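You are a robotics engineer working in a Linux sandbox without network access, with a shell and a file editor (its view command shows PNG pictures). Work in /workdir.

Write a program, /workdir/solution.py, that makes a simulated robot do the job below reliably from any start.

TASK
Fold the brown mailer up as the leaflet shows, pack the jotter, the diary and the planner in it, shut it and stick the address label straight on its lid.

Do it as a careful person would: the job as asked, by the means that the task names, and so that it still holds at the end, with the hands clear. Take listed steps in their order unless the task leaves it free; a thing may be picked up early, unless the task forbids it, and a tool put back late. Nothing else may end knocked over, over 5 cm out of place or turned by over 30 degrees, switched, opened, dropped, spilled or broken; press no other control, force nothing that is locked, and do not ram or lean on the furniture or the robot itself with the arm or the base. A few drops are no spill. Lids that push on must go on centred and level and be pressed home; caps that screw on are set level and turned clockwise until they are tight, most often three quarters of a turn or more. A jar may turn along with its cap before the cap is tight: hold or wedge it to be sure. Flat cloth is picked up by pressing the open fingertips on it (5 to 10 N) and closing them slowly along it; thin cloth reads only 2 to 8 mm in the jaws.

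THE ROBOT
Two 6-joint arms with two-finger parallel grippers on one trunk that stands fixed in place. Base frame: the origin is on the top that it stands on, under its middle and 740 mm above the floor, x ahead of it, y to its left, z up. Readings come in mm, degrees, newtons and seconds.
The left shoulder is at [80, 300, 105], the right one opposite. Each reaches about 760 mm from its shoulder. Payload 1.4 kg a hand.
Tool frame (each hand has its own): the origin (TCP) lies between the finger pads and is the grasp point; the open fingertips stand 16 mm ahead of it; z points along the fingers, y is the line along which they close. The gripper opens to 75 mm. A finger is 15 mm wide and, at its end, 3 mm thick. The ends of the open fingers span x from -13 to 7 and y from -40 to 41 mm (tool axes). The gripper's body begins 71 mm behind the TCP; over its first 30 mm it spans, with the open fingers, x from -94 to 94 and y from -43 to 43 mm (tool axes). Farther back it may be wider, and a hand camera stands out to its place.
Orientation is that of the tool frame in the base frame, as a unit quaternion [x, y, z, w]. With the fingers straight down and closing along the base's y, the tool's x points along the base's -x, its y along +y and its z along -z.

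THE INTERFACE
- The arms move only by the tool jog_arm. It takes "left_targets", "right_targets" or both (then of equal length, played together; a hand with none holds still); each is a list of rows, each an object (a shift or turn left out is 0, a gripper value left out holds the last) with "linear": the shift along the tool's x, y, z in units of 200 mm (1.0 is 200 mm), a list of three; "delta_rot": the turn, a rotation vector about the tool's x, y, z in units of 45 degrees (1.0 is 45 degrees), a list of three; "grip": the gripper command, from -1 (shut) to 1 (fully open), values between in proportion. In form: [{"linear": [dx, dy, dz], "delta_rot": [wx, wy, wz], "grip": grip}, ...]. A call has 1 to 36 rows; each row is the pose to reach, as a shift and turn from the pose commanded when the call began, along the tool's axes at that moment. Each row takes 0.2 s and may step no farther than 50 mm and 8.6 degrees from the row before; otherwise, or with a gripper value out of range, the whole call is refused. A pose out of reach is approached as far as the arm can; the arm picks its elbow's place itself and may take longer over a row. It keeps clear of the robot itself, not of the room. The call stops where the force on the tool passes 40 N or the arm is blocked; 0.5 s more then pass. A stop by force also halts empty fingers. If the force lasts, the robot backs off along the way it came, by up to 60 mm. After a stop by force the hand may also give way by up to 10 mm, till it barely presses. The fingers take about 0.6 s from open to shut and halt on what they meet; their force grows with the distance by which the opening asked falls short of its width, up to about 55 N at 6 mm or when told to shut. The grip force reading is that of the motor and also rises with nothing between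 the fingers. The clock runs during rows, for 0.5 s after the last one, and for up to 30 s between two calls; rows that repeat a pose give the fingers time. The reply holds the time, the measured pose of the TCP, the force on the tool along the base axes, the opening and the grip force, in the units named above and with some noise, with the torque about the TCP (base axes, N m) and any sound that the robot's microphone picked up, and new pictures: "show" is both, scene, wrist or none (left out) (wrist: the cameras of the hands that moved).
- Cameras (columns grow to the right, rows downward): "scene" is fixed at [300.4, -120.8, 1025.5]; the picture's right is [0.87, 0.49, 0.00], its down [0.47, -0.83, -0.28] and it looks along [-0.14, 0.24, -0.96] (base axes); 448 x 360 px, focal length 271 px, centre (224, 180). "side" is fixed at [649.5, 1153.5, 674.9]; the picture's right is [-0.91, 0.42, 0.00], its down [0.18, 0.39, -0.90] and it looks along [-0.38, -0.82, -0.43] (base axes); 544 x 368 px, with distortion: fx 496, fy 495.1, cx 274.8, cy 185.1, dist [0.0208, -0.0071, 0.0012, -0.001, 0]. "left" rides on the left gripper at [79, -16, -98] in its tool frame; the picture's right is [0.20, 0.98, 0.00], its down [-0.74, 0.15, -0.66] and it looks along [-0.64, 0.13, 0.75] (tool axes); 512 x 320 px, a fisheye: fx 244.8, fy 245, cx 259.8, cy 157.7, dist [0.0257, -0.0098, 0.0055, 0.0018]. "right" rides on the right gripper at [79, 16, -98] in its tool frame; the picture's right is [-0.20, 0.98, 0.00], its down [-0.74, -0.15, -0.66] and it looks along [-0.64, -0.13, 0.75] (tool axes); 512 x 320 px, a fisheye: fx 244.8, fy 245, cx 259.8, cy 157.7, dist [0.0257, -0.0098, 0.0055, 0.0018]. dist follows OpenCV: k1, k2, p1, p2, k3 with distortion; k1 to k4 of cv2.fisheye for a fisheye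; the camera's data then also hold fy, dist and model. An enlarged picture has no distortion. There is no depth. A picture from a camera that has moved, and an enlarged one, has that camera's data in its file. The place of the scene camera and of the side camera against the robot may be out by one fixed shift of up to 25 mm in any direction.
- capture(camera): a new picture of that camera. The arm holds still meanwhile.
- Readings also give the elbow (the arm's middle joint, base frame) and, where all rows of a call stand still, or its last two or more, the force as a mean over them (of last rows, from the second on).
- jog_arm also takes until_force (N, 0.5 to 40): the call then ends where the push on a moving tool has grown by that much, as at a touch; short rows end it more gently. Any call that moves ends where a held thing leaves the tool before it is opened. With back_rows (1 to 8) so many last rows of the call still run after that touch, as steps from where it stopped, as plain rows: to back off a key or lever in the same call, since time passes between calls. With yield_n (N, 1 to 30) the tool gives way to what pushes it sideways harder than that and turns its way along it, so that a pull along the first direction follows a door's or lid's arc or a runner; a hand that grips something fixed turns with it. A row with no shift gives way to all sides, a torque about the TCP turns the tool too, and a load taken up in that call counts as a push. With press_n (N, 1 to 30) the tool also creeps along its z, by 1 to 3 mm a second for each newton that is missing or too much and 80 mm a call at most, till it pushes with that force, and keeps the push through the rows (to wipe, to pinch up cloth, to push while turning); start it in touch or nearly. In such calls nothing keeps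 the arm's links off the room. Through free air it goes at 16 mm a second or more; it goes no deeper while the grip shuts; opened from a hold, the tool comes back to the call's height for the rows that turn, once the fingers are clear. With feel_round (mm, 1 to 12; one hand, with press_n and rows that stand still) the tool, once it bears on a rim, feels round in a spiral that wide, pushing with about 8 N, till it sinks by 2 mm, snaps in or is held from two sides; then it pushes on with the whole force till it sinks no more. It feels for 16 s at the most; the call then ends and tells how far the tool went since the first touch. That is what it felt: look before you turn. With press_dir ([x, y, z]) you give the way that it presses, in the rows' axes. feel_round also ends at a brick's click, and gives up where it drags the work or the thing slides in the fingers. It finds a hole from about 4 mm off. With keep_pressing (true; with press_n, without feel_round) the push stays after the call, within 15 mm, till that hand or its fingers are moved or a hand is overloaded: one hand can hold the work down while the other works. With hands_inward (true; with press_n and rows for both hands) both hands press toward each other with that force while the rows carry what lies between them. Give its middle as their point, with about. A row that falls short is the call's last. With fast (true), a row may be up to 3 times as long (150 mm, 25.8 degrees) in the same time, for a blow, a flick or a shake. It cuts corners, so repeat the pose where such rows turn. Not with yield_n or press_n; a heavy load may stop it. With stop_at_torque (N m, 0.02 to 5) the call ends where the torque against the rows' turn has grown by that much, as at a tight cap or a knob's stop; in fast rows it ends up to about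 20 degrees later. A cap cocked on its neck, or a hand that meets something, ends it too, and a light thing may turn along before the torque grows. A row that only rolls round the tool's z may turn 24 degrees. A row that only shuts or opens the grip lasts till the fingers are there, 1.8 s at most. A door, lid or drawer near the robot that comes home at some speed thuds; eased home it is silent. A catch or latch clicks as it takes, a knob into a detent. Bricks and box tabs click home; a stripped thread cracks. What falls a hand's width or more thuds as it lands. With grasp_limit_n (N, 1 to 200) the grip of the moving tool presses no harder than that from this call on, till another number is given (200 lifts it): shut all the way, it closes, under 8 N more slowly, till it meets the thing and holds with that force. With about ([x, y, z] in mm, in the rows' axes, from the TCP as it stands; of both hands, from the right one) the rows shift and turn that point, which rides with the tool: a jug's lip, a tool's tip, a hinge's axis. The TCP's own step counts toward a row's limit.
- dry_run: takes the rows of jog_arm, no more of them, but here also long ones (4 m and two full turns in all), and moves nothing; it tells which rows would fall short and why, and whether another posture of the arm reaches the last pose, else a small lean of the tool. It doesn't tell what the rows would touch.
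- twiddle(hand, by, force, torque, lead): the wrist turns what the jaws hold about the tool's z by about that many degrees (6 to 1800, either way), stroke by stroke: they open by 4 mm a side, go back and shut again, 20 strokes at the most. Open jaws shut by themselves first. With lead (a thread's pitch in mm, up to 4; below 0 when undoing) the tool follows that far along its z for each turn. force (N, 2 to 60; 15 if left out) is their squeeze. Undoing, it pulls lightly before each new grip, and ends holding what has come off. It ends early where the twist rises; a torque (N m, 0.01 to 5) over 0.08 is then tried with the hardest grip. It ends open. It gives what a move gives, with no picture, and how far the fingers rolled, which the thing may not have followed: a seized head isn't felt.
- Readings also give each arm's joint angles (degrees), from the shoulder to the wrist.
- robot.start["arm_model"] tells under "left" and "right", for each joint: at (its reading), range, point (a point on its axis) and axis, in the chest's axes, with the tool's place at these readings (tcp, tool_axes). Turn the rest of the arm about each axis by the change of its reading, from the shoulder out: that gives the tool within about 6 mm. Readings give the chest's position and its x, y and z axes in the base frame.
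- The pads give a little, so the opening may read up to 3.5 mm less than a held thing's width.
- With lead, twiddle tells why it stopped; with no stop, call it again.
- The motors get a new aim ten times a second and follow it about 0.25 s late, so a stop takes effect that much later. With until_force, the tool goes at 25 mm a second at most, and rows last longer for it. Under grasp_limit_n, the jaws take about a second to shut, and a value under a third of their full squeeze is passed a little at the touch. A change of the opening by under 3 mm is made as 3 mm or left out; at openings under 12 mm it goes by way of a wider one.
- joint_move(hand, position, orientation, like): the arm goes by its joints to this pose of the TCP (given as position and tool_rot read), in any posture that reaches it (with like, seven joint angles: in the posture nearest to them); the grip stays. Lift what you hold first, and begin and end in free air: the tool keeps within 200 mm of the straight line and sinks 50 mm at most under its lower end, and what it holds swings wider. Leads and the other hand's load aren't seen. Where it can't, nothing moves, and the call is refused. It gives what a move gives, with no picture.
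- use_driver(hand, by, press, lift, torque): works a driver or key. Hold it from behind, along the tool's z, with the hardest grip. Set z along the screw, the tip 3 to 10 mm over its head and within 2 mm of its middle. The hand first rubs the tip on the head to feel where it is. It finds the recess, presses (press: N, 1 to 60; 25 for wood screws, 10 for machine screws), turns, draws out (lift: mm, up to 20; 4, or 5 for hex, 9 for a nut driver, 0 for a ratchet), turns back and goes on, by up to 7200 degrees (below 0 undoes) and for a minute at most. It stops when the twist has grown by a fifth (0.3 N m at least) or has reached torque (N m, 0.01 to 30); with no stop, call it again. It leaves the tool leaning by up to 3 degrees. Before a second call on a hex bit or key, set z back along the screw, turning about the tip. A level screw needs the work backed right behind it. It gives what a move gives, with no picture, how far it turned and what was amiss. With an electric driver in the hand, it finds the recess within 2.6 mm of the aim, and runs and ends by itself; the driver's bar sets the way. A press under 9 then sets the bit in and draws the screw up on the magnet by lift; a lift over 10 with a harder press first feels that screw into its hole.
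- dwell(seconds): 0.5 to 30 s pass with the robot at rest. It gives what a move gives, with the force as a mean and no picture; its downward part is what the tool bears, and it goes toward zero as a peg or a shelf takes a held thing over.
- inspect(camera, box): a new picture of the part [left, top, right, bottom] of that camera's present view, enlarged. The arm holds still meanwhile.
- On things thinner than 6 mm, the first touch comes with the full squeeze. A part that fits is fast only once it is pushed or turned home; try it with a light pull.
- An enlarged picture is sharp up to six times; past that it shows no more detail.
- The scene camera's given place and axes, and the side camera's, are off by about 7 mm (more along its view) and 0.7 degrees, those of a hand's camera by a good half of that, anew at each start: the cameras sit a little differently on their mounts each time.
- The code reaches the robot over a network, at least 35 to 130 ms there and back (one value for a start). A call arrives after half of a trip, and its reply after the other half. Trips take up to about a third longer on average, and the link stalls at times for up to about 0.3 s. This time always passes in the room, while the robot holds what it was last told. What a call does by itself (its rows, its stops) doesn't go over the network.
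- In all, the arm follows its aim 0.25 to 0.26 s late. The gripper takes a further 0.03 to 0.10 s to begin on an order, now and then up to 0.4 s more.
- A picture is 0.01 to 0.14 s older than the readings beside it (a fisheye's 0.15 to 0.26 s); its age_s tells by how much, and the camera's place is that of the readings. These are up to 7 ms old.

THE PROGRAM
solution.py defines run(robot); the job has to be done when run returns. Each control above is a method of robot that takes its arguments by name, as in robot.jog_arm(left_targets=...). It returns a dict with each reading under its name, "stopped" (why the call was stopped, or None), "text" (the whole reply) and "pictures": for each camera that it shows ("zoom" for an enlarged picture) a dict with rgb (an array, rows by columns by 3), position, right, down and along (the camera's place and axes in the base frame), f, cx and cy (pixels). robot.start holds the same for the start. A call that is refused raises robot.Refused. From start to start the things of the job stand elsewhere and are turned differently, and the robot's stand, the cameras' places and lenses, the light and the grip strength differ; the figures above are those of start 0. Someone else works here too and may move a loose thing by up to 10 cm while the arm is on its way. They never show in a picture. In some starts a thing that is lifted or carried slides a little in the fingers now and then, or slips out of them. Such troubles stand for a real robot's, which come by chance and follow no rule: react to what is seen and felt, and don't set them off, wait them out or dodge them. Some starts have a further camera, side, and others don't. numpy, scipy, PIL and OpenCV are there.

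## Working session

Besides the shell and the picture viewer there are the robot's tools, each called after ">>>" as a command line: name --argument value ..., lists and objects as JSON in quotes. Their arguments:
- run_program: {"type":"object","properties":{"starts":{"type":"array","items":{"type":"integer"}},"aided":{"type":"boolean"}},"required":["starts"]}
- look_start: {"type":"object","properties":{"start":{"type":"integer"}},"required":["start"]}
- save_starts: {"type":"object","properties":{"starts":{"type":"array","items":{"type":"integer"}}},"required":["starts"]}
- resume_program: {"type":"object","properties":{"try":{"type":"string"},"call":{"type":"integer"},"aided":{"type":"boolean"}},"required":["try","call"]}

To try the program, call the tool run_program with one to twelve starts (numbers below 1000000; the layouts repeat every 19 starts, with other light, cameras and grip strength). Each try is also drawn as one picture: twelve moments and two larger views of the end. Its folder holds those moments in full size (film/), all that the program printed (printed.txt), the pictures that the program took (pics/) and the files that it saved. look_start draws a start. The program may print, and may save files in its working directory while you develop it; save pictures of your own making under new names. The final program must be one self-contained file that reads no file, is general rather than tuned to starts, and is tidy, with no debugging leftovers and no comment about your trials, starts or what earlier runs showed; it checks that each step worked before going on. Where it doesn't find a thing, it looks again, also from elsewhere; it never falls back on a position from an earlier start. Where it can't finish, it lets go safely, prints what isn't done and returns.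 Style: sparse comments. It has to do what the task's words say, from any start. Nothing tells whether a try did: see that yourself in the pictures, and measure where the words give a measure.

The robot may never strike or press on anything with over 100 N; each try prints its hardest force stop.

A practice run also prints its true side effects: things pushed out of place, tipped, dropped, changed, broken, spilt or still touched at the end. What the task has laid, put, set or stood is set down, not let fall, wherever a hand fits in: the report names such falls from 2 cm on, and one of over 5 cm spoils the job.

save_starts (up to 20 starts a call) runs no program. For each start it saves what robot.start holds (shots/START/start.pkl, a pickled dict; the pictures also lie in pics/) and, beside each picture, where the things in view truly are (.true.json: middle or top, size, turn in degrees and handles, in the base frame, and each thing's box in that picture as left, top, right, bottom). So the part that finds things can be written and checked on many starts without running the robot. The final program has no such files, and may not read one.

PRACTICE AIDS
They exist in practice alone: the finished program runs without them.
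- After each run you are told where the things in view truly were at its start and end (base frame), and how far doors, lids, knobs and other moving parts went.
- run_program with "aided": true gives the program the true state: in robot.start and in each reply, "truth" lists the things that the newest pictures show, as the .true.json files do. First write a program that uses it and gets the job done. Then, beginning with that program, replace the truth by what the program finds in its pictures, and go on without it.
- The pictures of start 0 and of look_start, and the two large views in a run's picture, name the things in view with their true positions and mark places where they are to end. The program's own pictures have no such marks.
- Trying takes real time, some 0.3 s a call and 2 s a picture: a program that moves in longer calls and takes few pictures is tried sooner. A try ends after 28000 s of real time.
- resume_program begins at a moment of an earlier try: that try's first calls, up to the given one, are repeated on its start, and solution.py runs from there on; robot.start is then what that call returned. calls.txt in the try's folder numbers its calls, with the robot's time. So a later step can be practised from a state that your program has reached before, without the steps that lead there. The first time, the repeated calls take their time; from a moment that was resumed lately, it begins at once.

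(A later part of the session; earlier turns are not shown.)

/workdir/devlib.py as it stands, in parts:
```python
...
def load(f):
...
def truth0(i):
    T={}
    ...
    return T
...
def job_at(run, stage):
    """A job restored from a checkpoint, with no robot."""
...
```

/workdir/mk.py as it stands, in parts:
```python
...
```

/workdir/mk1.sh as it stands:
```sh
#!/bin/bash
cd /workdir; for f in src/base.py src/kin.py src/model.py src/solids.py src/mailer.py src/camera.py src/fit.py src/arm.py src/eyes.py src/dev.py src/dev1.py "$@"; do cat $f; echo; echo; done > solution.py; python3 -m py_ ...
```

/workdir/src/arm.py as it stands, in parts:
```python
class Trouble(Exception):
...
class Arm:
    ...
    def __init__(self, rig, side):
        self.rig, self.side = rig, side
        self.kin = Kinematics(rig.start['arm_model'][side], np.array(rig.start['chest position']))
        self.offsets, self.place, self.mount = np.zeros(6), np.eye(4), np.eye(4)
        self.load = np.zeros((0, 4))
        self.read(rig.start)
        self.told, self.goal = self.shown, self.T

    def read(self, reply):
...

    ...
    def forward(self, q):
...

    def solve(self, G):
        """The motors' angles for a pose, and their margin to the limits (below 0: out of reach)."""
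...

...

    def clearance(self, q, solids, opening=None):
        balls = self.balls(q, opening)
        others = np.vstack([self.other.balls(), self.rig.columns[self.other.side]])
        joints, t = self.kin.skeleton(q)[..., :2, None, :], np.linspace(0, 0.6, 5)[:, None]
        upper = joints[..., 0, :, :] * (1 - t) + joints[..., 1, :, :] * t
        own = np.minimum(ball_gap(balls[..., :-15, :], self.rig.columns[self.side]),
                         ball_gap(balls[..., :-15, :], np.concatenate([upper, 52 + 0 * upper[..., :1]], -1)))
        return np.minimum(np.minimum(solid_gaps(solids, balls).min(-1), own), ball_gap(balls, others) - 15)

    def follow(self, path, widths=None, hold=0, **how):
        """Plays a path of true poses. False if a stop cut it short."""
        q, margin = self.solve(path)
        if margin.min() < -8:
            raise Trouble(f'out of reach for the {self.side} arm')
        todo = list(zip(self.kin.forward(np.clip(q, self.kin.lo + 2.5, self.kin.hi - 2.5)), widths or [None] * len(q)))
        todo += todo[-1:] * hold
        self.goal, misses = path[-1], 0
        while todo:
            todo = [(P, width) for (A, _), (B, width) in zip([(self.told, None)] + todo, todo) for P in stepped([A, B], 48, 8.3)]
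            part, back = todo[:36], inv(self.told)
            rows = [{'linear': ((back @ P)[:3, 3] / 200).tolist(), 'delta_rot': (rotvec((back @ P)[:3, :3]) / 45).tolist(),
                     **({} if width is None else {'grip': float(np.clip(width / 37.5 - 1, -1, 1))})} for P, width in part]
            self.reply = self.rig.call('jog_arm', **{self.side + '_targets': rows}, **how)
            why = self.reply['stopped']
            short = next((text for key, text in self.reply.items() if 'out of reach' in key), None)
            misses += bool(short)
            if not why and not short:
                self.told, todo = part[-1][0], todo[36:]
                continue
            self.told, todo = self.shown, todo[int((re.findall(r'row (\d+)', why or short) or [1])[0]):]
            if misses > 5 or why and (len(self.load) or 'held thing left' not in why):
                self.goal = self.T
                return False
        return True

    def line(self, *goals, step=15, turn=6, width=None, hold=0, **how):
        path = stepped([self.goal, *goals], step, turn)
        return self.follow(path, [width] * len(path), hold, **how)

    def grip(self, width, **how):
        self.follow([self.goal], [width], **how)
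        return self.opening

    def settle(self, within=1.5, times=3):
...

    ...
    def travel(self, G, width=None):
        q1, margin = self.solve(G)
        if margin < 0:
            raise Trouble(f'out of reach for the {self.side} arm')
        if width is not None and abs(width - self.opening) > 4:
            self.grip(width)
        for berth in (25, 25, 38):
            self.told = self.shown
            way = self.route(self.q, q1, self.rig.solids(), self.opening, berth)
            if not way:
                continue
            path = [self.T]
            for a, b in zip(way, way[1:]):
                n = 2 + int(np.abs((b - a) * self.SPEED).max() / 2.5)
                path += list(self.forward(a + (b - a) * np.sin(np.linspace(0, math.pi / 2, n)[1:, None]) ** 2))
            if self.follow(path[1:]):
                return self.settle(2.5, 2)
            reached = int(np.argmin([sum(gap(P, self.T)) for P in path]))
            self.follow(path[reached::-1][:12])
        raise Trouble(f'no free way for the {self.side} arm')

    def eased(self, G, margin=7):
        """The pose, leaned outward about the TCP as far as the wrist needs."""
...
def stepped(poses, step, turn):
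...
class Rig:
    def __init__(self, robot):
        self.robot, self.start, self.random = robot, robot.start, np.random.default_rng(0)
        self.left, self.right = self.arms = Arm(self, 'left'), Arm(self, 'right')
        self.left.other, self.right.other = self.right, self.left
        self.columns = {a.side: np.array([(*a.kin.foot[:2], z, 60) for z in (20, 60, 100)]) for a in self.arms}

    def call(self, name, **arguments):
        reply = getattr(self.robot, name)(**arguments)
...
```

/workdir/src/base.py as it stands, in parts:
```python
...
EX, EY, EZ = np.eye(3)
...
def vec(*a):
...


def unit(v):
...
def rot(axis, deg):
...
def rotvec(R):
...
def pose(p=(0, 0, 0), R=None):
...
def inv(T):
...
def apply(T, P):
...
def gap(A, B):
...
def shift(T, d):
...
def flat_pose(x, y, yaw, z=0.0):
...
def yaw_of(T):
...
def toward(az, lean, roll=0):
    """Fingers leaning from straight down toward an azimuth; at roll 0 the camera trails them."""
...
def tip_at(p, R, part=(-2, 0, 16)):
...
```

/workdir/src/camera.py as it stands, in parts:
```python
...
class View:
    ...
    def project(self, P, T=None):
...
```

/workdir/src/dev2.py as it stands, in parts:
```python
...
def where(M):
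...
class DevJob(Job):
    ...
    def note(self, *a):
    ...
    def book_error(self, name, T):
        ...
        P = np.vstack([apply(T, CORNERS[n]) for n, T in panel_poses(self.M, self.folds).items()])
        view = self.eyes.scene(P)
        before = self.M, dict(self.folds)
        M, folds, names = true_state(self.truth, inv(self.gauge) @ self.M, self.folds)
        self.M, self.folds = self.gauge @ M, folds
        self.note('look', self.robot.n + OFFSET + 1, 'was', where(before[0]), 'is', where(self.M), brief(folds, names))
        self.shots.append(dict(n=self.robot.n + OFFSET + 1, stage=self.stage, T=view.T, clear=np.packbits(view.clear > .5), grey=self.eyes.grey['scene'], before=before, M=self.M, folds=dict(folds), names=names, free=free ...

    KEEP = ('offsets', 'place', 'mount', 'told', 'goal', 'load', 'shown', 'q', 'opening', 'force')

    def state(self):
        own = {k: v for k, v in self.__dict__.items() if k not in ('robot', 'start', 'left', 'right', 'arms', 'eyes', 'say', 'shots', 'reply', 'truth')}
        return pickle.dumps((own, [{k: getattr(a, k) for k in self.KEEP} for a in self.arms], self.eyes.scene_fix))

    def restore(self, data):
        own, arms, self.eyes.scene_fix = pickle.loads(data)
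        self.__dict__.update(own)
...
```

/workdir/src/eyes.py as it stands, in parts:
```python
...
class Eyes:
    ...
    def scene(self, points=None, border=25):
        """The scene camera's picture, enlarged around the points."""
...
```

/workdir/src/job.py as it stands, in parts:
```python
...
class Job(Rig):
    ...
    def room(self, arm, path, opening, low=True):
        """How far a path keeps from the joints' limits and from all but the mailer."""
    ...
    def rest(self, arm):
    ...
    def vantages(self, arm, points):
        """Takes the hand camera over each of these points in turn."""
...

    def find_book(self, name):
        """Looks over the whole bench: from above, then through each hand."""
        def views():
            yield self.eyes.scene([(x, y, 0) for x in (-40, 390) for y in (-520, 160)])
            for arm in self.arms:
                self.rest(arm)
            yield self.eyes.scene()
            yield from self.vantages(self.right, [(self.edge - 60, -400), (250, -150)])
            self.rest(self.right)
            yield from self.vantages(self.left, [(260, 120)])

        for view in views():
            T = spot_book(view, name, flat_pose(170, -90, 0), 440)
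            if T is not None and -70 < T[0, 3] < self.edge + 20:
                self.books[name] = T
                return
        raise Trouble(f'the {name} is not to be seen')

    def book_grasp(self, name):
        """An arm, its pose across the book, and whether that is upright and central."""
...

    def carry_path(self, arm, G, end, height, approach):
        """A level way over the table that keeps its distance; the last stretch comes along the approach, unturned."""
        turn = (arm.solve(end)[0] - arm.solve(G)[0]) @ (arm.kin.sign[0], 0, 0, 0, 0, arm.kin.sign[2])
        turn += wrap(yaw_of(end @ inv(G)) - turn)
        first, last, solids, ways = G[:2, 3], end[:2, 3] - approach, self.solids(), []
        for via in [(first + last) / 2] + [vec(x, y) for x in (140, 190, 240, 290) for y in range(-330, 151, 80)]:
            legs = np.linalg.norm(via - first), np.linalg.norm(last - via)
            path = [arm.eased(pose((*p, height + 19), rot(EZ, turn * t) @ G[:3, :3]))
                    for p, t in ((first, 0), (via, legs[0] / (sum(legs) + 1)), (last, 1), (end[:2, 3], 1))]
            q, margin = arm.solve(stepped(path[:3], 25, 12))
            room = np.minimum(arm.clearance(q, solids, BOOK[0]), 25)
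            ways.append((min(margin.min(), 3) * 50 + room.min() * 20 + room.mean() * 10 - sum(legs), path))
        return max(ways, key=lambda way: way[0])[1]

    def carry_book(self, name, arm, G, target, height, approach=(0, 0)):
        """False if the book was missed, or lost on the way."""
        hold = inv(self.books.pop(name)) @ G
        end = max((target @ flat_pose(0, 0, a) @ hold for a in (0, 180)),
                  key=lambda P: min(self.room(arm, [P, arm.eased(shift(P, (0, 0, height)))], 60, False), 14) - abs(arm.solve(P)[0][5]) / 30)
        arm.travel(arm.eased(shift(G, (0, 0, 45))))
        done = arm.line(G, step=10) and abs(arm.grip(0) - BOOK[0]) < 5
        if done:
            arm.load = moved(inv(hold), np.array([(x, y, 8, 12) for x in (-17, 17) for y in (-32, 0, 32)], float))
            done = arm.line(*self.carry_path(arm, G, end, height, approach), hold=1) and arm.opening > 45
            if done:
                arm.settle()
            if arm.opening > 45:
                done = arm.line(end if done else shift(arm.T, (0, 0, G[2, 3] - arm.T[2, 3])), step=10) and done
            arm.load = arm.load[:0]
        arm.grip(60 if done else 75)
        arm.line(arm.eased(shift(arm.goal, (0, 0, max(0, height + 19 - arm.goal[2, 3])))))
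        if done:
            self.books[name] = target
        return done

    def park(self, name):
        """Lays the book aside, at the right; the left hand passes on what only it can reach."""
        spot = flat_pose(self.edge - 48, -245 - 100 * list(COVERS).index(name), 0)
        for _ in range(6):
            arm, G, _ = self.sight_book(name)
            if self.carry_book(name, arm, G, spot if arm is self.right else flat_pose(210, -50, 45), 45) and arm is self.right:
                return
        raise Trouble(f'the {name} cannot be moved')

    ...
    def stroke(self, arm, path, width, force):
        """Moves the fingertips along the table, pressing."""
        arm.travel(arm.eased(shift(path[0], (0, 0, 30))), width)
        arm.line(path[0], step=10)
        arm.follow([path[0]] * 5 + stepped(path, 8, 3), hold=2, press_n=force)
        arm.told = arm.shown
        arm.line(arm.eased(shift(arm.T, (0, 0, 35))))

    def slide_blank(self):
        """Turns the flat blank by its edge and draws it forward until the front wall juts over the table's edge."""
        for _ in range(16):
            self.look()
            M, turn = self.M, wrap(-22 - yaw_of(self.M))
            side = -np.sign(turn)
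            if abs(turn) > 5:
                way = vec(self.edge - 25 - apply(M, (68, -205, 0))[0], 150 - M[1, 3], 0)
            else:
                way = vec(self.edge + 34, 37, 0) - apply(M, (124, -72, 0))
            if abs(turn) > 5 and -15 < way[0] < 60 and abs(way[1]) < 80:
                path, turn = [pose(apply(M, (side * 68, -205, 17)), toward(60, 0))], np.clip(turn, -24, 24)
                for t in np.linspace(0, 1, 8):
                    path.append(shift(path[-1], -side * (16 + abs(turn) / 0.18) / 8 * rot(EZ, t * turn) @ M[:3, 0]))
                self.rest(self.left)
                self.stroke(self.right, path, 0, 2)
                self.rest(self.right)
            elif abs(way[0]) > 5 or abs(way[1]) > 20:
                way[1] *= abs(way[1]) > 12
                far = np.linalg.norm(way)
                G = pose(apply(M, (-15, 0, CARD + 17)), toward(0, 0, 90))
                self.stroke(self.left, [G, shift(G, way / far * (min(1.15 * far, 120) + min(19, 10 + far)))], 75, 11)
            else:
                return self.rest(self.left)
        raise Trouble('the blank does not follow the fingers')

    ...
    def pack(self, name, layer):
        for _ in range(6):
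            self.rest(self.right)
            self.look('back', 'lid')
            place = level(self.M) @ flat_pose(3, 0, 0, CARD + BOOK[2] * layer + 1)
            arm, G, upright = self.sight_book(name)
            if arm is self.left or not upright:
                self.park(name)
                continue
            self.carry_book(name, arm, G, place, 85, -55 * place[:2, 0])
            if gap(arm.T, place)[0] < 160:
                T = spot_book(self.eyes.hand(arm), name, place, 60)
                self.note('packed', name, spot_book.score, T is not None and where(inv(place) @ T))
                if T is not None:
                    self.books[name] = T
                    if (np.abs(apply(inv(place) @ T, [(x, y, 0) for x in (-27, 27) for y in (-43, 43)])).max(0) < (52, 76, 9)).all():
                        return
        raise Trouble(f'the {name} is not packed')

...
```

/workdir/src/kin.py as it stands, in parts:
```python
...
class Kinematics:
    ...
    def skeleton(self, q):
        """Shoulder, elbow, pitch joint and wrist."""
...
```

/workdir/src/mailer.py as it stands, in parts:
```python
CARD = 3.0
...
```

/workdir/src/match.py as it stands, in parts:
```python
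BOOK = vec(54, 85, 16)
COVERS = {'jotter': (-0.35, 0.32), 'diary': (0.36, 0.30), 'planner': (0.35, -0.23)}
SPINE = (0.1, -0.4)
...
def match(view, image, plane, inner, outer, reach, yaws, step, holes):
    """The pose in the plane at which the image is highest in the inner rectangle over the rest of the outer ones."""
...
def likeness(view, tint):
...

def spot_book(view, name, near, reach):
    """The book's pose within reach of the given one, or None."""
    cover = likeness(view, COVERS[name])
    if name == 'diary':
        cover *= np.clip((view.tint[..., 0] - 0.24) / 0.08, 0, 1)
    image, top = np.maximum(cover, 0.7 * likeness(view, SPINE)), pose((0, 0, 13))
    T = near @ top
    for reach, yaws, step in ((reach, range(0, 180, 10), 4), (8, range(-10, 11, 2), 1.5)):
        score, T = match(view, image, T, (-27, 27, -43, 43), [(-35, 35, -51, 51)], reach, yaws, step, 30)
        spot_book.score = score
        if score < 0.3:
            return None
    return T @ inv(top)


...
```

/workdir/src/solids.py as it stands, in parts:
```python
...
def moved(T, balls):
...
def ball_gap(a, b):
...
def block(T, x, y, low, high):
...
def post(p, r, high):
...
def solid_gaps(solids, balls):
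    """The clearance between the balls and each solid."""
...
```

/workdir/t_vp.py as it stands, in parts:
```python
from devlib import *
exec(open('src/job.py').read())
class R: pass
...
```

```bash
cd /workdir && python3 - <<'EOF'
import re
s=open('src/arm.py').read()
old=s[s.index("    def clearance("):s.index("    def grip(")]
new='''    def clearance(self, q, solids, opening=None):
        balls = self.balls(q, opening)
        hand, others = balls[..., :-15, :], np.vstack([self.other.balls(), self.rig.columns[self.other.side]])
        joints, t = self.kin.skeleton(q)[..., :2, None, :], np.linspace(0, 0.6, 6)[:, None]
        upper = joints[..., 0, :, :] * (1 - t) + joints[..., 1, :, :] * t
        own = ball_gap(hand, np.concatenate([upper, np.where(t, 43, 50) + 0 * upper[..., :1]], -1))
        own = np.minimum(own, solid_gaps(self.rig.feet, hand).min(-1))
        return np.minimum(np.minimum(solid_gaps(solids, balls).min(-1), own), ball_gap(balls, others) - 15)

    def follow(self, path, widths=None, hold=0, **how):
        """Plays a path of true poses."""
        q, margin = self.solve(path)
        if margin.min() < -8:
            raise Trouble(f'out of reach for the {self.side} arm')
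        todo = list(zip(self.kin.forward(np.clip(q, self.kin.lo + 2.5, self.kin.hi - 2.5)), widths or [None] * len(q)))
        todo += todo[-1:] * hold
        self.goal, misses = path[-1], 0
        while todo:
            todo = [(P, width) for (A, _), (B, width) in zip([(self.told, None)] + todo, todo) for P in stepped([A, B], 48, 8.3)]
            part, back = todo[:36], inv(self.told)
            rows = [{'linear': ((back @ P)[:3, 3] / 200).tolist(), 'delta_rot': (rotvec((back @ P)[:3, :3]) / 45).tolist(),
                     **({} if width is None else {'grip': float(np.clip(width / 37.5 - 1, -1, 1))})} for P, width in part]
            reply = self.rig.call('jog_arm', **{self.side + '_targets': rows}, **how)
            why = reply['stopped'] or next((text for key, text in reply.items() if 'out of reach' in key), None)
            if not why:
                self.told, todo = part[-1][0], todo[36:]
                continue
            row = int((re.findall(r'row (\\d+)', why) or [1])[0])
            self.told, todo, misses = self.shown, todo[row:], misses + 1
            if 'held thing left' in why and not self.bears:
                continue
            if reply['stopped'] or misses > 5 or np.max(gap(self.shown, part[row - 1][0])) > 15:
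                self.goal = self.T
                raise Trouble(f'the {self.side} arm: {why}')

    def line(self, *goals, step=15, turn=6, width=None, hold=0, **how):
        path = stepped([self.goal, *goals], step, turn)
        self.follow(path, [width] * len(path), hold, **how)

    def back_along(self, path, most=99):
        reached = int(np.argmin([sum(gap(P, self.T)) for P in path]))
        self.follow(path[reached::-1][:most])

'''
s=s.replace(old,new)
s=s.replace('''            if self.follow(path[1:]):
                return self.settle(2.5, 2)
            reached = int(np.argmin([sum(gap(P, self.T)) for P in path]))
            self.follow(path[reached::-1][:12])
''','''            try:
                self.follow(path[1:])
                return self.settle(2.5, 2)
            except Trouble:
                self.back_along(path, 12)
''')
s=s.replace("        self.load = np.zeros((0, 4))\n","        self.load, self.bears = np.zeros((0, 4)), False\n")
s=s.replace('''for z in (20, 60, 100)]) for a in self.arms}
''','''for z in (20, 60, 100)]) for a in self.arms}
        self.feet = [block(pose(a.kin.foot), (-37, 37), (-105, 105), 0, 64) for a in self.arms]
''')
open('src/arm.py','w').write(s)

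s=open('src/job.py').read()
old=s[s.index("    def carry_book("):s.index("    def park(")]
new='''    def carry_book(self, name, arm, G, target, height, approach=(0, 0)):
        """False if the book was missed, or lost on the way."""
        hold = inv(self.books.pop(name)) @ G
        end = max((target @ flat_pose(0, 0, a) @ hold for a in (0, 180)),
                  key=lambda P: min(self.room(arm, [P, arm.eased(shift(P, (0, 0, height)))], 60, False), 14) - abs(arm.solve(P)[0][5]) / 30)
        arm.travel(arm.eased(shift(G, (0, 0, 45))))
        path = [G]
        try:
            arm.line(G, step=10)
            if abs(arm.grip(0) - BOOK[0]) < 5:
                arm.load, arm.bears = moved(inv(hold), np.array([(x, y, 8, 12) for x in (-17, 17) for y in (-32, 0, 32)], float)), True
                path += stepped([G, *self.carry_path(arm, G, end, height, approach)], 15, 6)
                arm.follow(path[1:], hold=1)
                arm.settle()
                arm.line(end, step=10)
                if arm.opening > 45:
                    self.books[name] = target
        except Trouble:
            if arm.bears and arm.opening > 45:
                arm.back_along(path)
        arm.load, arm.bears = arm.load[:0], False
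        arm.grip(60 if name in self.books else min(75, arm.opening + 15))
        arm.line(arm.eased(shift(arm.goal, (0, 0, max(0, height + 19 - arm.goal[2, 3])))))
        return name in self.books

'''
s=s.replace(old,new)
s=s.replace('''                G = pose(apply(M, (-15, 0, CARD + 17)), toward(0, 0, 90))
                self.stroke(self.left, [G, shift(G, way / far * (min(1.15 * far, 120) + min(19, 10 + far)))], 75, 11)
''','''                way *= (min(1.15 * far, 120) + min(19, 10 + far)) / far
                spots = [pose(apply(M, (x, y, CARD + 17)), toward(0, 0, roll)) for y in (0, -35, -70) for x in (-15, 20) for roll in (90, -90)]
                G = max(spots, key=lambda G: min(self.room(self.left, [G, shift(G, way)], 75, False), 15))
                self.stroke(self.left, [G, shift(G, way)], 75, 11)
''')
open('src/job.py','w').write(s)
s=open('src/dev2.py').read()
s=s.replace("'load', 'shown'","'load', 'bears', 'shown'")
s=s.replace("'reply', 'truth')}","'reply', 'truth', 'feet')}")
s=s.replace("getattr(a, k) for k in self.KEEP}","getattr(a, k) for k in self.KEEP}")
open('src/dev2.py','w').write(s)
EOF
cat > t_bk.py <<'EOF'
from devlib import *
j=job_at('059_start8',1)
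j.M=None
for i in range(19):
    T=truth0(i); j.books={n:flat_pose(*T[n]['centre'][:2],T[n]['yaw']) for n in COVERS if n in T}
    j.edge=348 if i in (0,4,8,9,10,15,17,18) else 398
    out=[]
    for n in sorted(j.books,key=lambda n:-j.books[n][0,3]):
        arm,G,up=j.book_grasp(n); B=j.books.pop(n); h=inv(B)@G
        out.append(f"{n[0]}({B[0,3]:.0f},{B[1,3]:.0f}) {arm.side[0]} lean{np.degrees(np.arccos(-G[2,2])):.0f} y{h[1,3]:.0f} room{j.room(arm,[G,arm.eased(shift(G,(0,0,60)))],75,False):.0f}")
    print(i,out)
EOF
python3 - < t_bk.py
```

```text
0 ['j(252,-154) r lean0 y2 room14', 'd(135,-105) r lean0 y2 room27', 'p(26,-101) r lean0 y-18 room17']
1 ['j(303,-129) r lean0 y2 room37', 'd(193,-196) r lean0 y2 room41', 'p(83,-112) r lean0 y2 room24']
2 ['j(296,-147) r lean0 y2 room44', 'd(179,-147) r lean0 y2 room42', 'p(71,-163) r lean0 y18 room-19']
3 ['j(296,-214) r lean0 y2 room45', 'd(177,-162) r lean0 y2 room41', 'p(56,-124) r lean15 y6 room5']
4 ['j(239,-173) r lean0 y2 room14', 'd(135,-195) r lean0 y-18 room24', 'p(5,-100) r lean30 y-26 room8']
5 ['j(317,-94) r lean0 y2 room34', 'd(195,-138) r lean0 y2 room45', 'p(74,-103) r lean0 y2 room17']
6 ['j(300,-150) r lean0 y2 room40', 'd(176,-170) r lean0 y2 room41', 'p(64,-151) r lean30 y26 room-5']
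7 ['j(296,-102) r lean0 y2 room37', 'p(162,-106) r lean0 y2 room24', 'd(126,10) r lean0 y2 room12']
8 ['j(260,-97) r lean0 y2 room20', 'd(144,-147) r lean0 y2 room29', 'p(15,-160) r lean0 y-2 room0']
9 ['j(284,-107) r lean0 y2 room19', 'd(173,-138) r lean0 y2 room26', 'p(7,-160) r lean0 y-2 room7']
10 ['j(268,-135) r lean0 y-2 room17', 'd(149,-94) r lean0 y2 room23', 'p(39,-91) r lean0 y-18 room15']
11 ['j(304,-189) r lean0 y2 room42', 'd(186,-187) r lean0 y2 room40', 'p(99,-70) r lean30 y-6 room26']
12 ['j(298,-125) r lean0 y2 room40', 'p(146,-182) r lean0 y2 room28', 'd(114,-23) r lean30 y-6 room28']
13 ['j(309,-163) r lean0 y2 room39', 'd(193,-162) r lean0 y2 room43', 'p(48,-132) r lean0 y-18 room10']
14 ['j(299,-169) r lean0 y2 room44', 'd(191,-157) r lean0 y2 room43', 'p(39,-104) r lean30 y-30 room10']
15 ['j(272,-33) r lean0 y2 room28', 'd(130,-33) r lean0 y-22 room17', 'p(22,116) r lean30 y-6 room17']
16 ['j(292,-185) r lean0 y2 room45', 'd(171,-195) r lean0 y2 room37', 'p(55,-119) r lean0 y22 room4']
17 ['j(280,-141) r lean0 y2 room14', 'd(164,-113) r lean0 y-2 room30', 'p(12,-161) r lean0 y-2 room10']
18 ['j(255,-159) r lean0 y2 room13', 'd(142,-140) r lean0 y2 room28', 'p(30,-107) r lean0 y-18 room11']
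```

```bash
cd /workdir && python3 - <<'EOF'
s=open('src/job.py').read()
old=s[s.index("    def find_book("):s.index("    def carry_path(")]
new='''    def spot(self, view, name, near, reach, least):
        return spot_book(view, name, near, reach, least, [T for other, T in self.books.items() if other != name])

    def find_book(self, name):
        """Looks over the whole bench: from above, then through each hand."""
        def views():
            yield self.eyes.scene([(x, y, 0) for x in (-40, 390) for y in (-520, 160)])
            for arm in self.arms:
                self.rest(arm)
            yield self.eyes.scene()
            yield from self.vantages(self.right, [(self.edge - 60, -400), (250, -150)])
            self.rest(self.right)
            yield from self.vantages(self.left, [(260, 120)])

        for view in views():
            T = self.spot(view, name, flat_pose(170, -90, 0), 440, 0.35)
            self.note('find', name, spot_book.score, self.book_error(name, T))
            if T is not None and -70 < T[0, 3] < self.edge + 20:
                self.books[name] = T
                return
        raise Trouble(f'the {name} is not to be seen')

    def book_grasp(self, name):
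        """An arm and its pose across the book, upright and central if that may be. None if no hand fits."""
        T, ways = self.books.pop(name), []
        for arm, az, lean, along in product(self.arms, (90, -90), (0, 15, -15, 30, -30), (0, 18, -18)):
            G = T @ tip_at((0, along, 3 + abs(lean) / 10), toward(az, lean))
            room = self.room(arm, [G, arm.eased(shift(G, (0, 0, 60)))], 75, False)
            cost = 10 * (lean != 0) + abs(lean) / 3 + abs(along) / 4 + abs(arm.solve(G)[0][5]) / 30 + 45 * (arm is self.left)
            if room > 7:
                ways.append((min(room, 12) * 3 - cost, arm, G))
        self.books[name] = T
        return max(ways, key=lambda way: way[0])[1:] if ways else None

    def draw_out(self, name):
        """Where no fingers fit beside the book, their tips on its cover draw it into the open."""
        T = self.books.pop(name)
        way, ways = 90 * unit(vec(200, -90, 0) - T[:3, 3]), []
        for arm, x, y, az in product(self.arms, (0, -12, 12), (0, -22, 22), range(0, 360, 30)):
            G = tip_at(apply(T, (x, y, BOOK[2] + 2)), toward(az, 0))
            room = self.room(arm, [arm.eased(shift(G, (0, 0, 30))), G, shift(G, way / 2), shift(G, way)], 14, False)
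            ways.append((min(room, 14) - math.hypot(x, y) / 8, arm, G))
        _, arm, G = max(ways, key=lambda way: way[0])
        self.rest(arm.other)
        self.stroke(arm, [G, shift(G, way)], 14, 6)
        self.books[name] = shift(T, 0.8 * way)

    def sight_book(self, name):
        """Brings a hand over the book, and makes sure through its camera that the book is still there."""
        for _ in range(7):
            if name not in self.books:
                self.find_book(name)
            grasp = self.book_grasp(name)
            if not grasp:
                self.draw_out(name)
                continue
            arm, G = grasp
            self.rest(arm.other)
            arm.travel(arm.eased(shift(G, (0, 0, 60))), 75)
            was = self.books.pop(name)
            T = self.spot(self.eyes.hand(arm), name, was, 130, 0.55)
            self.note('sight', name, spot_book.score, T is not None and (inv(was) @ T)[:2, 3], self.book_error(name, T))
            if T is not None:
                self.books[name] = T @ flat_pose(0, 0, 180 * round(yaw_of(inv(was) @ T) / 180))
                grasp = self.book_grasp(name)
                if gap(was, T)[0] < 30 and grasp and grasp[0] is arm:
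                    return grasp
        raise Trouble(f'the {name} is not to be found under the hand')

'''
s=s.replace(old,new)
s=s.replace("            arm, G, _ = self.sight_book(name)\n","            arm, G = self.sight_book(name)\n")
s=s.replace('''            arm, G, upright = self.sight_book(name)
            if arm is self.left or not upright:''','''            arm, G = self.sight_book(name)
            if arm is self.left or G[2, 2] > -0.99:''')
s=s.replace("T = spot_book(self.eyes.hand(arm), name, place, 60)","T = spot_book(self.eyes.hand(arm), name, place, 60, 0.35)")
open('src/job.py','w').write(s)
s=open('src/match.py').read()
s=s.replace('''def spot_book(view, name, near, reach):
    """The book's pose within reach of the given one, or None."""
    cover = likeness(view, COVERS[name])
    if name == 'diary':
        cover *= np.clip((view.tint[..., 0] - 0.24) / 0.08, 0, 1)
    image, top = np.maximum(cover, 0.7 * likeness(view, SPINE)), pose((0, 0, 13))
''','''def spot_book(view, name, near, reach, least, others=()):
    """The book's pose within reach of the given one, or None."""
    cover = likeness(view, COVERS[name])
    if name == 'diary':
        cover *= np.clip((view.tint[..., 0] - 0.24) / 0.08, 0, 1)
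    spine, top = 0.7 * likeness(view, SPINE), pose((0, 0, 13))
    for T in others:
        corners = view.project(apply(T @ top, [(-30, -46, 0), (30, -46, 0), (30, 46, 0), (-30, 46, 0)]))
        cv2.fillConvexPoly(spine, np.clip(corners, -5e3, 5e3).astype(np.int32), 0)
    image = np.maximum(cover, spine)
''').replace('''        if score < 0.3:
            return None
    return T @ inv(top)''','''        if score < 0.3:
            return None
    return T @ inv(top) if score > least else None''')
open('src/match.py','w').write(s)
s=open('src/base.py').read()
s=s.replace("import re\n","import re\nfrom itertools import product\n")
open('src/base.py','w').write(s)
EOF
python3 mk.py 3
```

```text
(no output)
```

>>> run_program --starts '[2,13,15]' --aided true

```text
start 2: the program ran to its end; ended at 332 s after 133 calls; force stops 0; side effects: none; picture: runs/061_start2/film.png
truly, at the start (base frame, mm): brown mailer middle [249.0, 128.0, 2.0], turned 118.0 degrees; jotter middle [296.0, -147.0, 8.0], turned 74.0 degrees; brown mailer inside top [246.0, 127.0, 3.0], turned 118.0 degrees; diary middle [179.0, -147.0, 8.0], turned 99.0 degrees; planner middle [71.0, -163.0, 8.0], turned 81.0 degrees; address label middle [236.0, 465.0, 75.0], turned 100.0 degrees; brown mailer right front ear middle [272.0, 278.0, 2.0], turned to -0.0 degrees (shut 90.0, open 0.0); brown mailer front wall middle [330.0, 171.0, 2.0], turned to 0.0 degrees (shut 90.0, open 0.0); spare roller middle [258.0, -350.0, 17.0], turned 90.0 degrees; brown mailer right outer wall middle [188.0, 244.0, 2.0], turned to -0.0 degrees (shut 90.0, open 0.0); brown mailer right wall top middle [171.0, 276.0, 2.0], turned to 0.0 degrees (shut 90.0, open 0.0); brown mailer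 left front ear middle [385.0, 63.0, 2.0], turned to -0.0 degrees (shut 90.0, open 0.0); brown mailer right inner wall middle [155.0, 307.0, 2.0], turned to 0.0 degrees (shut 90.0, open 0.0); label feeder middle [194.0, 458.0, 38.0], turned 100.0 degrees; brown mailer left inner wall middle [343.0, -50.0, 2.0], turned to 0.0 degrees (shut 90.0, open 0.0); rubber roller middle [198.0, -500.0, 145.0], turned 90.0 degrees
truly, at the end (base frame, mm): brown mailer middle [341.0, 146.0, 2.0], turned 69.0 degrees; jotter middle [346.0, -255.0, 8.0], turned -180.0 degrees; brown mailer inside top [338.0, 148.0, 3.0], turned 69.0 degrees; diary middle [344.0, -357.0, 8.0], turned 0.0 degrees; planner middle [342.0, -453.0, 8.0], turned -1.0 degrees; address label middle [236.0, 465.0, 75.0], turned 100.0 degrees; brown mailer right inner wall middle [413.0, 336.0, 2.0], turned to 0.0 degrees (shut 90.0, open 0.0); brown mailer right wall top middle [400.0, 303.0, 2.0], turned to 0.0 degrees (shut 90.0, open 0.0); spare roller middle [258.0, -350.0, 17.0], turned 90.0 degrees; brown mailer right outer wall middle [388.0, 269.0, 2.0], turned to -0.0 degrees (shut 90.0, open 0.0); label feeder middle [194.0, 458.0, 38.0], turned 100.0 degrees; brown mailer right back ear middle [300.0, 292.0, 2.0], turned to 0.1 degrees (shut 90.0, open 0.0); brown mailer right front ear middle [468.0, 228.0, 2.0], turned to 0.2 degrees (shut 90.0, open 0.0); brown mailer left front ear middle [383.0, 1.0, 2.0], turned to 0.2 degrees (shut 90.0, open 0.0); spindle nut middle [198.0, -500.0, 191.0], turned 90.0 degrees; bronze bush middle [198.0, -500.0, 178.0], turned 90.0 degrees
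truly, parts that move: brown mailer right front ear turns from 90 (shut) to 0 (open) degrees: -0 at the start, -0 to 0.2 on the way, 0.2 at the end; brown mailer front wall turns from 90 (shut) to 0 (open) degrees: 0 at the start, 0 to 0.3 on the way, 0.3 at the end; brown mailer right outer wall turns from 90 (shut) to 0 (open) degrees: -0 at the start, -0 to 0.2 on the way, -0 at the end; brown mailer right wall top turns from 90 (shut) to 0 (open) degrees: 0 at the start, 0 to 0 on the way, 0 at the end; brown mailer left front ear turns from 90 (shut) to 0 (open) degrees: -0 at the start, -0 to 0.2 on the way, 0.2 at the end; brown mailer right inner wall turns from 90 (shut) to 0 (open) degrees: 0 at the start, 0 to 0 on the way, 0 at the end; brown mailer left inner wall turns from 90 (shut) to 0 (open) degrees: 0 at the start, 0 to 0.2 on the way, 0 at the end; brown mailer left wall top turns from 90 (shut) to 0 (open) degrees: 0 at the start, -0.1 to 0.1 on the way, -0 at the end

start 13: the program ran to its end; ended at 226 s after 98 calls; force stops 0; side effects: none; picture: runs/061_start13/film.png
truly, at the start (base frame, mm): brown mailer middle [225.0, 146.0, 2.0], turned 63.0 degrees; jotter middle [309.0, -163.0, 8.0], turned 114.0 degrees; brown mailer inside top [222.0, 148.0, 3.0], turned 63.0 degrees; diary middle [193.0, -162.0, 8.0], turned 112.0 degrees; planner middle [48.0, -132.0, 8.0], turned 107.0 degrees; address label middle [215.0, 479.0, 75.0], turned 105.0 degrees; brown mailer right inner wall middle [316.0, 327.0, 2.0], turned to 0.0 degrees (shut 90.0, open 0.0); brown mailer right front ear middle [360.0, 214.0, 2.0], turned to -0.0 degrees (shut 90.0, open 0.0); brown mailer right wall top middle [300.0, 295.0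, 2.0], turned to 0.0 degrees (shut 90.0, open 0.0); brown mailer right outer wall middle [284.0, 263.0, 2.0], turned to -0.0 degrees (shut 90.0, open 0.0); spare roller middle [258.0, -350.0, 17.0], turned 90.0 degrees; brown mailer right back ear middle [199.0, 295.0, 2.0], turned to 0.0 degrees (shut 90.0, open 0.0); brown mailer front wall middle [307.0, 105.0, 2.0], turned to 0.0 degrees (shut 90.0, open 0.0); worn roller middle [198.0, -500.0, 99.0], turned 90.0 degrees; nylon spacer middle [198.0, -500.0, 76.0], turned 90.0 degrees; rubber roller middle [198.0, -500.0, 53.0], turned 90.0 degrees
truly, at the end (base frame, mm): brown mailer middle [349.0, 155.0, 2.0], turned 66.0 degrees; jotter middle [348.0, -252.0, 8.0], turned 179.0 degrees; brown mailer inside top [345.0, 156.0, 3.0], turned 66.0 degrees; diary middle [347.0, -345.0, 8.0], turned -1.0 degrees; planner middle [347.0, -446.0, 8.0], turned -2.0 degrees; address label middle [215.0, 479.0, 75.0], turned 105.0 degrees; brown mailer right inner wall middle [430.0, 340.0, 2.0], turned to 0.0 degrees (shut 90.0, open 0.0); brown mailer right wall top middle [416.0, 307.0, 2.0], turned to 0.0 degrees (shut 90.0, open 0.0); spare roller middle [258.0, -350.0, 17.0], turned 90.0 degrees; brown mailer right outer wall middle [402.0, 274.0, 2.0], turned to 0.1 degrees (shut 90.0, open 0.0); brown mailer right back ear middle [315.0, 302.0, 2.0], turned to 0.0 degrees (shut 90.0, open 0.0); label feeder middle [174.0, 469.0, 38.0], turned 105.0 degrees; brown mailer right front ear middle [480.0, 229.0, 2.0], turned to 0.0 degrees (shut 90.0, open 0.0); brown mailer left front ear middle [383.0, 7.0, 2.0], turned to 0.0 degrees (shut 90.0, open 0.0); brown mailer right lid wing middle [227.0, 330.0, 2.0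], turned to 0.1 degrees (shut 90.0, open 0.0); spindle nut middle [198.0, -500.0, 191.0], turned 90.0 degrees
truly, parts that move: brown mailer right inner wall turns from 90 (shut) to 0 (open) degrees: 0 at the start, 0 to 0 on the way, 0 at the end; brown mailer right front ear turns from 90 (shut) to 0 (open) degrees: -0 at the start, -0 to -0 on the way, 0 at the end; brown mailer right wall top turns from 90 (shut) to 0 (open) degrees: 0 at the start, 0 to 0 on the way, 0 at the end; brown mailer right outer wall turns from 90 (shut) to 0 (open) degrees: -0 at the start, -0 to 0.1 on the way, 0.1 at the end; brown mailer right back ear turns from 90 (shut) to 0 (open) degrees: 0 at the start, 0 to 0 on the way, 0 at the end; brown mailer front wall turns from 90 (shut) to 0 (open) degrees: 0 at the start, 0 to 0.1 on the way, 0.1 at the end; brown mailer left front ear turns from 90 (shut) to 0 (open) degrees: -0 at the start, -0 to -0 on the way, 0 at the end; brown mailer back wall turns from 90 (shut) to 0 (open) degrees: -0 at the start, -0 to -0 on the way, 0 at the end

start 15: the program ran to its end; ended at 195 s after 81 calls; force stops 0; side effects: order planner is still touched; picture: runs/061_start15/film.png
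truly, at the start (base frame, mm): brown mailer middle [234.0, 311.0, 2.0], turned 71.0 degrees; jotter middle [272.0, -33.0, 8.0], turned 70.0 degrees; brown mailer inside top [230.0, 312.0, 3.0], turned 71.0 degrees; diary middle [130.0, -33.0, 8.0], turned 72.0 degrees; planner middle [22.0, 116.0, 8.0], turned 82.0 degrees; address label middle [121.0, 635.0, 75.0], turned 101.0 degrees; brown mailer front wall middle [320.0, 282.0, 2.0], turned to 0.0 degrees (shut 90.0, open 0.0); brown mailer right front ear middle [358.0, 397.0, 2.0], turned to -0.0 degrees (shut 90.0, open 0.0); brown mailer left front ear middle [280.0, 167.0, 2.0], turned to -0.0 degrees (shut 90.0, open 0.0); brown mailer right outer wall middle [276.0, 435.0, 2.0], turned to -0.0 degrees (shut 90.0, open 0.0); brown mailer right wall top middle [287.0, 469.0, 2.0], turned to 0.0 degrees (shut 90.0, open 0.0); spare roller middle [208.0, -200.0, 17.0], turned 90.0 degrees; rubber roller middle [148.0, -350.0, 145.0], turned 90.0 degrees; worn roller middle [148.0, -350.0, 99.0], turned 90.0 degrees; brown mailer right inner wall middle [299.0, 502.0, 2.0], turned to 0.0 degrees (shut 90.0, open 0.0); brown mailer left outer wall middle [192.0, 187.0, 2.0], turned to -0.0 degrees (shut 90.0, open 0.0)
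truly, at the end (base frame, mm): brown mailer middle [234.0, 311.0, 2.0], turned 71.0 degrees; jotter middle [300.0, -249.0, 8.0], turned 0.0 degrees; brown mailer inside top [230.0, 312.0, 3.0], turned 71.0 degrees; diary middle [302.0, -346.0, 8.0], turned 0.0 degrees; planner middle [11.0, 158.0, 8.0], turned 86.0 degrees; address label middle [121.0, 635.0, 75.0], turned 101.0 degrees; brown mailer left lid wing middle [26.0, 264.0, 2.0], turned to 0.0 degrees (shut 90.0, open 0.0); brown mailer left back ear middle [110.0, 225.0, 2.0], turned to 0.0 degrees (shut 90.0, open 0.0); brown mailer left inner wall middle [169.0, 120.0, 2.0], turned to 0.0 degrees (shut 90.0, open 0.0); brown mailer left wall top middle [180.0, 153.0, 2.0], turned to 0.0 degrees (shut 90.0, open 0.0); brown mailer left outer wall middle [192.0, 187.0, 2.0], turned to -0.0 degrees (shut 90.0, open 0.0); brown mailer lid middle [62.0, 369.0, 2.0], turned to -0.0 degrees (shut 90.0, open 0.0); brown mailer tuck flap middle [-20.0, 397.0, 2.0], turned to -0.0 degrees (shut 90.0, open 0.0); brown mailer back wall middle [147.0, 341.0, 2.0], turned to -0.0 degrees (shut 90.0, open 0.0); leaflet middle [-236.0, 295.0, 133.0], turned 90.0 degrees; brown mailer left front ear middle [280.0, 167.0, 2.0], turned to -0.0 degrees (shut 90.0, open 0.0)
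truly, parts that move: brown mailer front wall turns from 90 (shut) to 0 (open) degrees: 0 at the start, 0 to 0 on the way, 0 at the end; brown mailer right front ear turns from 90 (shut) to 0 (open) degrees: -0 at the start, -0 to -0 on the way, -0 at the end; brown mailer left front ear turns from 90 (shut) to 0 (open) degrees: -0 at the start, -0 to -0 on the way, -0 at the end; brown mailer right outer wall turns from 90 (shut) to 0 (open) degrees: -0 at the start, -0 to -0 on the way, -0 at the end; brown mailer right wall top turns from 90 (shut) to 0 (open) degrees: 0 at the start, 0 to 0 on the way, 0 at the end; brown mailer right inner wall turns from 90 (shut) to 0 (open) degrees: 0 at the start, 0 to 0 on the way, 0 at the end; brown mailer left outer wall turns from 90 (shut) to 0 (open) degrees: -0 at the start, -0 to -0 on the way, -0 at the end; brown mailer right back ear turns from 90 (shut) to 0 (open) degrees: 0 at the start, 0 to 0 on the way, 0 at the end
EXC
```

```bash
cd /workdir && cat > lg.sh <<'EOF'
#!/bin/bash
# lg.sh [run] [from-stage] ; A=1 shows all calls
cd /workdir; for d in $(ls -d runs/${1:-$(ls runs | sort -V | tail -1 | cut -c1-3)}*); do echo $d; sed -n "/stage ${2:-[0-9]*} /,\$p" $d/log.txt | grep -v "^\[[0-9]*\] [${A:-lr}] " | sed -E "s/look [0-9]+ was.* is /look /; s/[fb]e\+=-[0-9]+ //g; s/(fe|be|o)[+-]=(89|90) ?//g; s/i[+-]=(9[5-9]|10[0-3]) ?//g; s/t[+-]=(7[6-9]|8[0-4]) ?//g; s/hand out of re//; s/the arm would meet/MEET/; s/([0-9]\.[0-9][0-9])[0-9]+/\1/g" | cut -c1-${W:-200} | head -${N:-70}; done
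EOF
./lg.sh 061 1; A=x ./lg.sh 061_start15 1 | tail -22
```

```text
runs/061_start13
[44] #### stage 1 clear_table
[45] # find jotter 0.73 (2,-2,0) 1 t0,0
[46] # find diary 0.78 (2,-0,0) 1 t0,0
[47] # find planner 0.72 (2,-5,0) 0 t0,0
[49] # sight jotter 0.81 [-2.5, 4.0] (-1,2,0) -1 t0,0
[59] # sight diary 0.85 [-1.0, 4.0] (1,4,0) 1 t0,0
[70] # sight planner 0.82 [0.0, 5.5] (2,1,0) 0 t0,0
[80] #### stage 2 slide_blank
[81] # look (225,149,0) -26 t0,-0 
[87] # look (324,155,0) -23 t-0,0 
[92] # look (352,160,0) -23 t0,0 
[97] # look (349,160,0) -23 t-0,0 
runs/061_start15
[40] #### stage 1 clear_table
[41] # find jotter 0.74 (-1,-0,0) -1 t0,0
[42] # find diary 0.80 (-0,1,0) -1 t0,0
[43] # find planner 0.73 (1,-2,0) -1 t0,0
[45] # sight jotter 0.84 [-2.5, 1.5] (-3,1,0) -1 t0,0
[57] # sight diary 0.86 [-1.5, -2.5] (-2,-2,0) -1 t0,0
[69] # sight planner 0.87 [-2.5, 1.5] (-1,-0,0) -1 t0,0
[75] # find planner 0.80 (8,7,0) -6 t0,0
[81] ! 195.1 [-21, 159, 29] e [-22, 35, -5] 3 F [-3, 2, 6] o 14.1 {'left a': "row 14 (row 14: MEET the robot's body; short by 6.0 mm and 0.0 degrees)"}
[81] #     self.stroke(arm, [G, shift(G, way)], 14, 6)
    ~~~~~~~~~~~^^^^^^^^^^^^^^^^^^^^^^^^^^^^^^^^
  File "solution.py", line 1111, in stroke
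    arm.follow([path[0]] * 5 + stepped(path, 8, 3), hold=2, press_n=force)
    ~~~~~~~~~~^^^^^^^^^^^^^^^^^^^^^^^^^^^^^^^^^^^^^^^^^^^^^^^^^^^^^^^^^^^^
  File "solution.py", line 662, in follow
    raise Trouble(f'the {self.side} arm: {why}')
<run_path>.Trouble: the left arm: row 14 (row 14: MEET the robot's body; short by 6.0 mm and 0.0 degrees)

runs/061_start2
[43] #### stage 1 clear_table
[44] # find jotter 0.64 (-1,-2,0) -0 t0,0
[45] # find diary 0.71 (1,-3,0) 1 t0,0
[46] # find planner 0.53 (4,-1,0) 3 t0,0
[48] # sight jotter 0.81 [1.5, -1.5] (1,-4,0) -0 t0,0
[59] # sight diary 0.86 [-1.5, 1.5] (-1,-1,0) 1 t0,0
[75] # sight planner 0.81 [-6.5, -6.5] (-2,-4,0) 1 t0,0
[86] #### stage 2 slide_blank
[87] # look (241,138,0) 28 t0,0 
[92] # look (211,147,0) 29 t-0,0 
[103] # look (181,121,1) 29 t0,-1 
[111] # look (186,118,0) -14 t0,-0 
[117] # look (281,138,0) -11 t-0,-0 
[126] # look (259,152,0) -22 t0,0 
[132] # look (333,157,0) -20 t-0,-0 
[69] # sight planner 0.87 [-2.5, 1.5] (-1,-0,0) -1 t0,0
[70] r 159.7 [39, 113, 66] e [0, 0, 0] 0 F [2, 3, 1] o 74.9 
[71] r 161.3 [38, 113, 22] e [0, 0, 1] 0 F [0, 4, 1] o 74.9 
[72] r 162.6 [39, 113, 21] e [0, 0, 0] 0 F [0, 0, 0] o 0.0 
[73] r 163.6 [39, 113, 21] e [0, 0, 0] 0 F [0, -1, -1] o 14.8 
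[74] r 164.8 [38, 113, 63] e [0, 0, -1] 0 F [0, 0, -1] o 14.8 
[75] # find planner 0.80 (8,7,0) -6 t0,0
[76] r 172.6 [500, -269, 190] e [0, 1, 0] 0 F [-1, 1, -1] o 14.8 
[77] l 174.0 [466, 539, 182] e [1, 0, 0] 0 F [-2, 0, -2] o 14.1 
[78] l 183.4 [83, 101, 157] e [138, -94, 93] 65 F [1, 0, 2] o 14.1 
[79] l 190.2 [-56, 195, 66] e [-1, 1, 2] 1 F [1, 0, 1] o 14.1 
[80] l 191.6 [-56, 195, 36] e [-2, 1, 2] 1 F [1, 0, 1] o 14.1 
[81] ! 195.1 [-21, 159, 29] e [-22, 35, -5] 3 F [-3, 2, 6] o 14.1 {'left a': "row 14 (row 14: MEET the robot's body; short by 6.0 mm and 0.0 degrees)"}
[81] #     self.stroke(arm, [G, shift(G, way)], 14, 6)
    ~~~~~~~~~~~^^^^^^^^^^^^^^^^^^^^^^^^^^^^^^^^
  File "solution.py", line 1111, in stroke
    arm.follow([path[0]] * 5 + stepped(path, 8, 3), hold=2, press_n=force)
    ~~~~~~~~~~^^^^^^^^^^^^^^^^^^^^^^^^^^^^^^^^^^^^^^^^^^^^^^^^^^^^^^^^^^^^
  File "solution.py", line 662, in follow
    raise Trouble(f'the {self.side} arm: {why}')
<run_path>.Trouble: the left arm: row 14 (row 14: MEET the robot's body; short by 6.0 mm and 0.0 degrees)
```

```bash
cd /workdir && python3 - <<'EOF'
s=open('src/job.py').read()
old=s[s.index("    def draw_out("):s.index("    def sight_book(")]
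new='''    def draw_out(self, name):
        """Where no fingers fit beside the book, their tips on its cover draw it into the open."""
        T, ways = self.books.pop(name), []
        fixtures = [post((0, 0), 50, 20)] + self.feet
        for aside in (0, 30, -30, 60, -60):
            way = 80 * rot(EZ, aside) @ unit(vec(200, -60, 0) - T[:3, 3])
            free = solid_gaps(fixtures, moved(shift(T, way / 2), BOOK_BALLS)).min()
            for arm, y, az in product(self.arms, (0, -22, 22), range(0, 360, 30)):
                G = tip_at(apply(T, (0, y, BOOK[2] + 2)), toward(az, 0))
                room = self.room(arm, [arm.eased(shift(G, (0, 0, 30)))] + [shift(G, t * way) for t in np.linspace(0, 1, 5)], 14, False)
                ways.append((min(room, 12) + min(free, 0) - abs(y) / 8 - abs(aside) / 10, arm, [G, shift(G, way)]))
        _, arm, path = max(ways, key=lambda way: way[0])
        self.rest(arm.other)
        self.stroke(arm, path, 14, 6)
        self.books[name] = shift(T, 0.8 * (path[1] - path[0])[:3, 3])

'''
s=s.replace(old,new)
s=s.replace("moved(inv(hold), np.array([(x, y, 8, 12) for x in (-17, 17) for y in (-32, 0, 32)], float)), True","moved(inv(hold), BOOK_BALLS), True")
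s=s.replace('''        arm.line(path[0], step=10)
        arm.follow([path[0]] * 5 + stepped(path, 8, 3), hold=2, press_n=force)
        arm.told = arm.shown
''','''        with suppress(Trouble):
            arm.line(path[0], step=10)
            arm.follow([path[0]] * 5 + stepped(path, 8, 3), hold=2, press_n=force)
        arm.told, arm.goal = arm.shown, arm.T
''')
open('src/job.py','w').write(s)
s=open('src/match.py').read()
s=s.replace("COVERS = {","BOOK_BALLS = np.array([(x, y, 8, 12) for x in (-17, 17) for y in (-32, 0, 32)], float)\nCOVERS = {")
open('src/match.py','w').write(s)
s=open('src/base.py').read()
s=s.replace("from itertools","from contextlib import suppress\nfrom itertools")
open('src/base.py','w').write(s)
EOF
python3 mk.py
```

```text
(no output)
```

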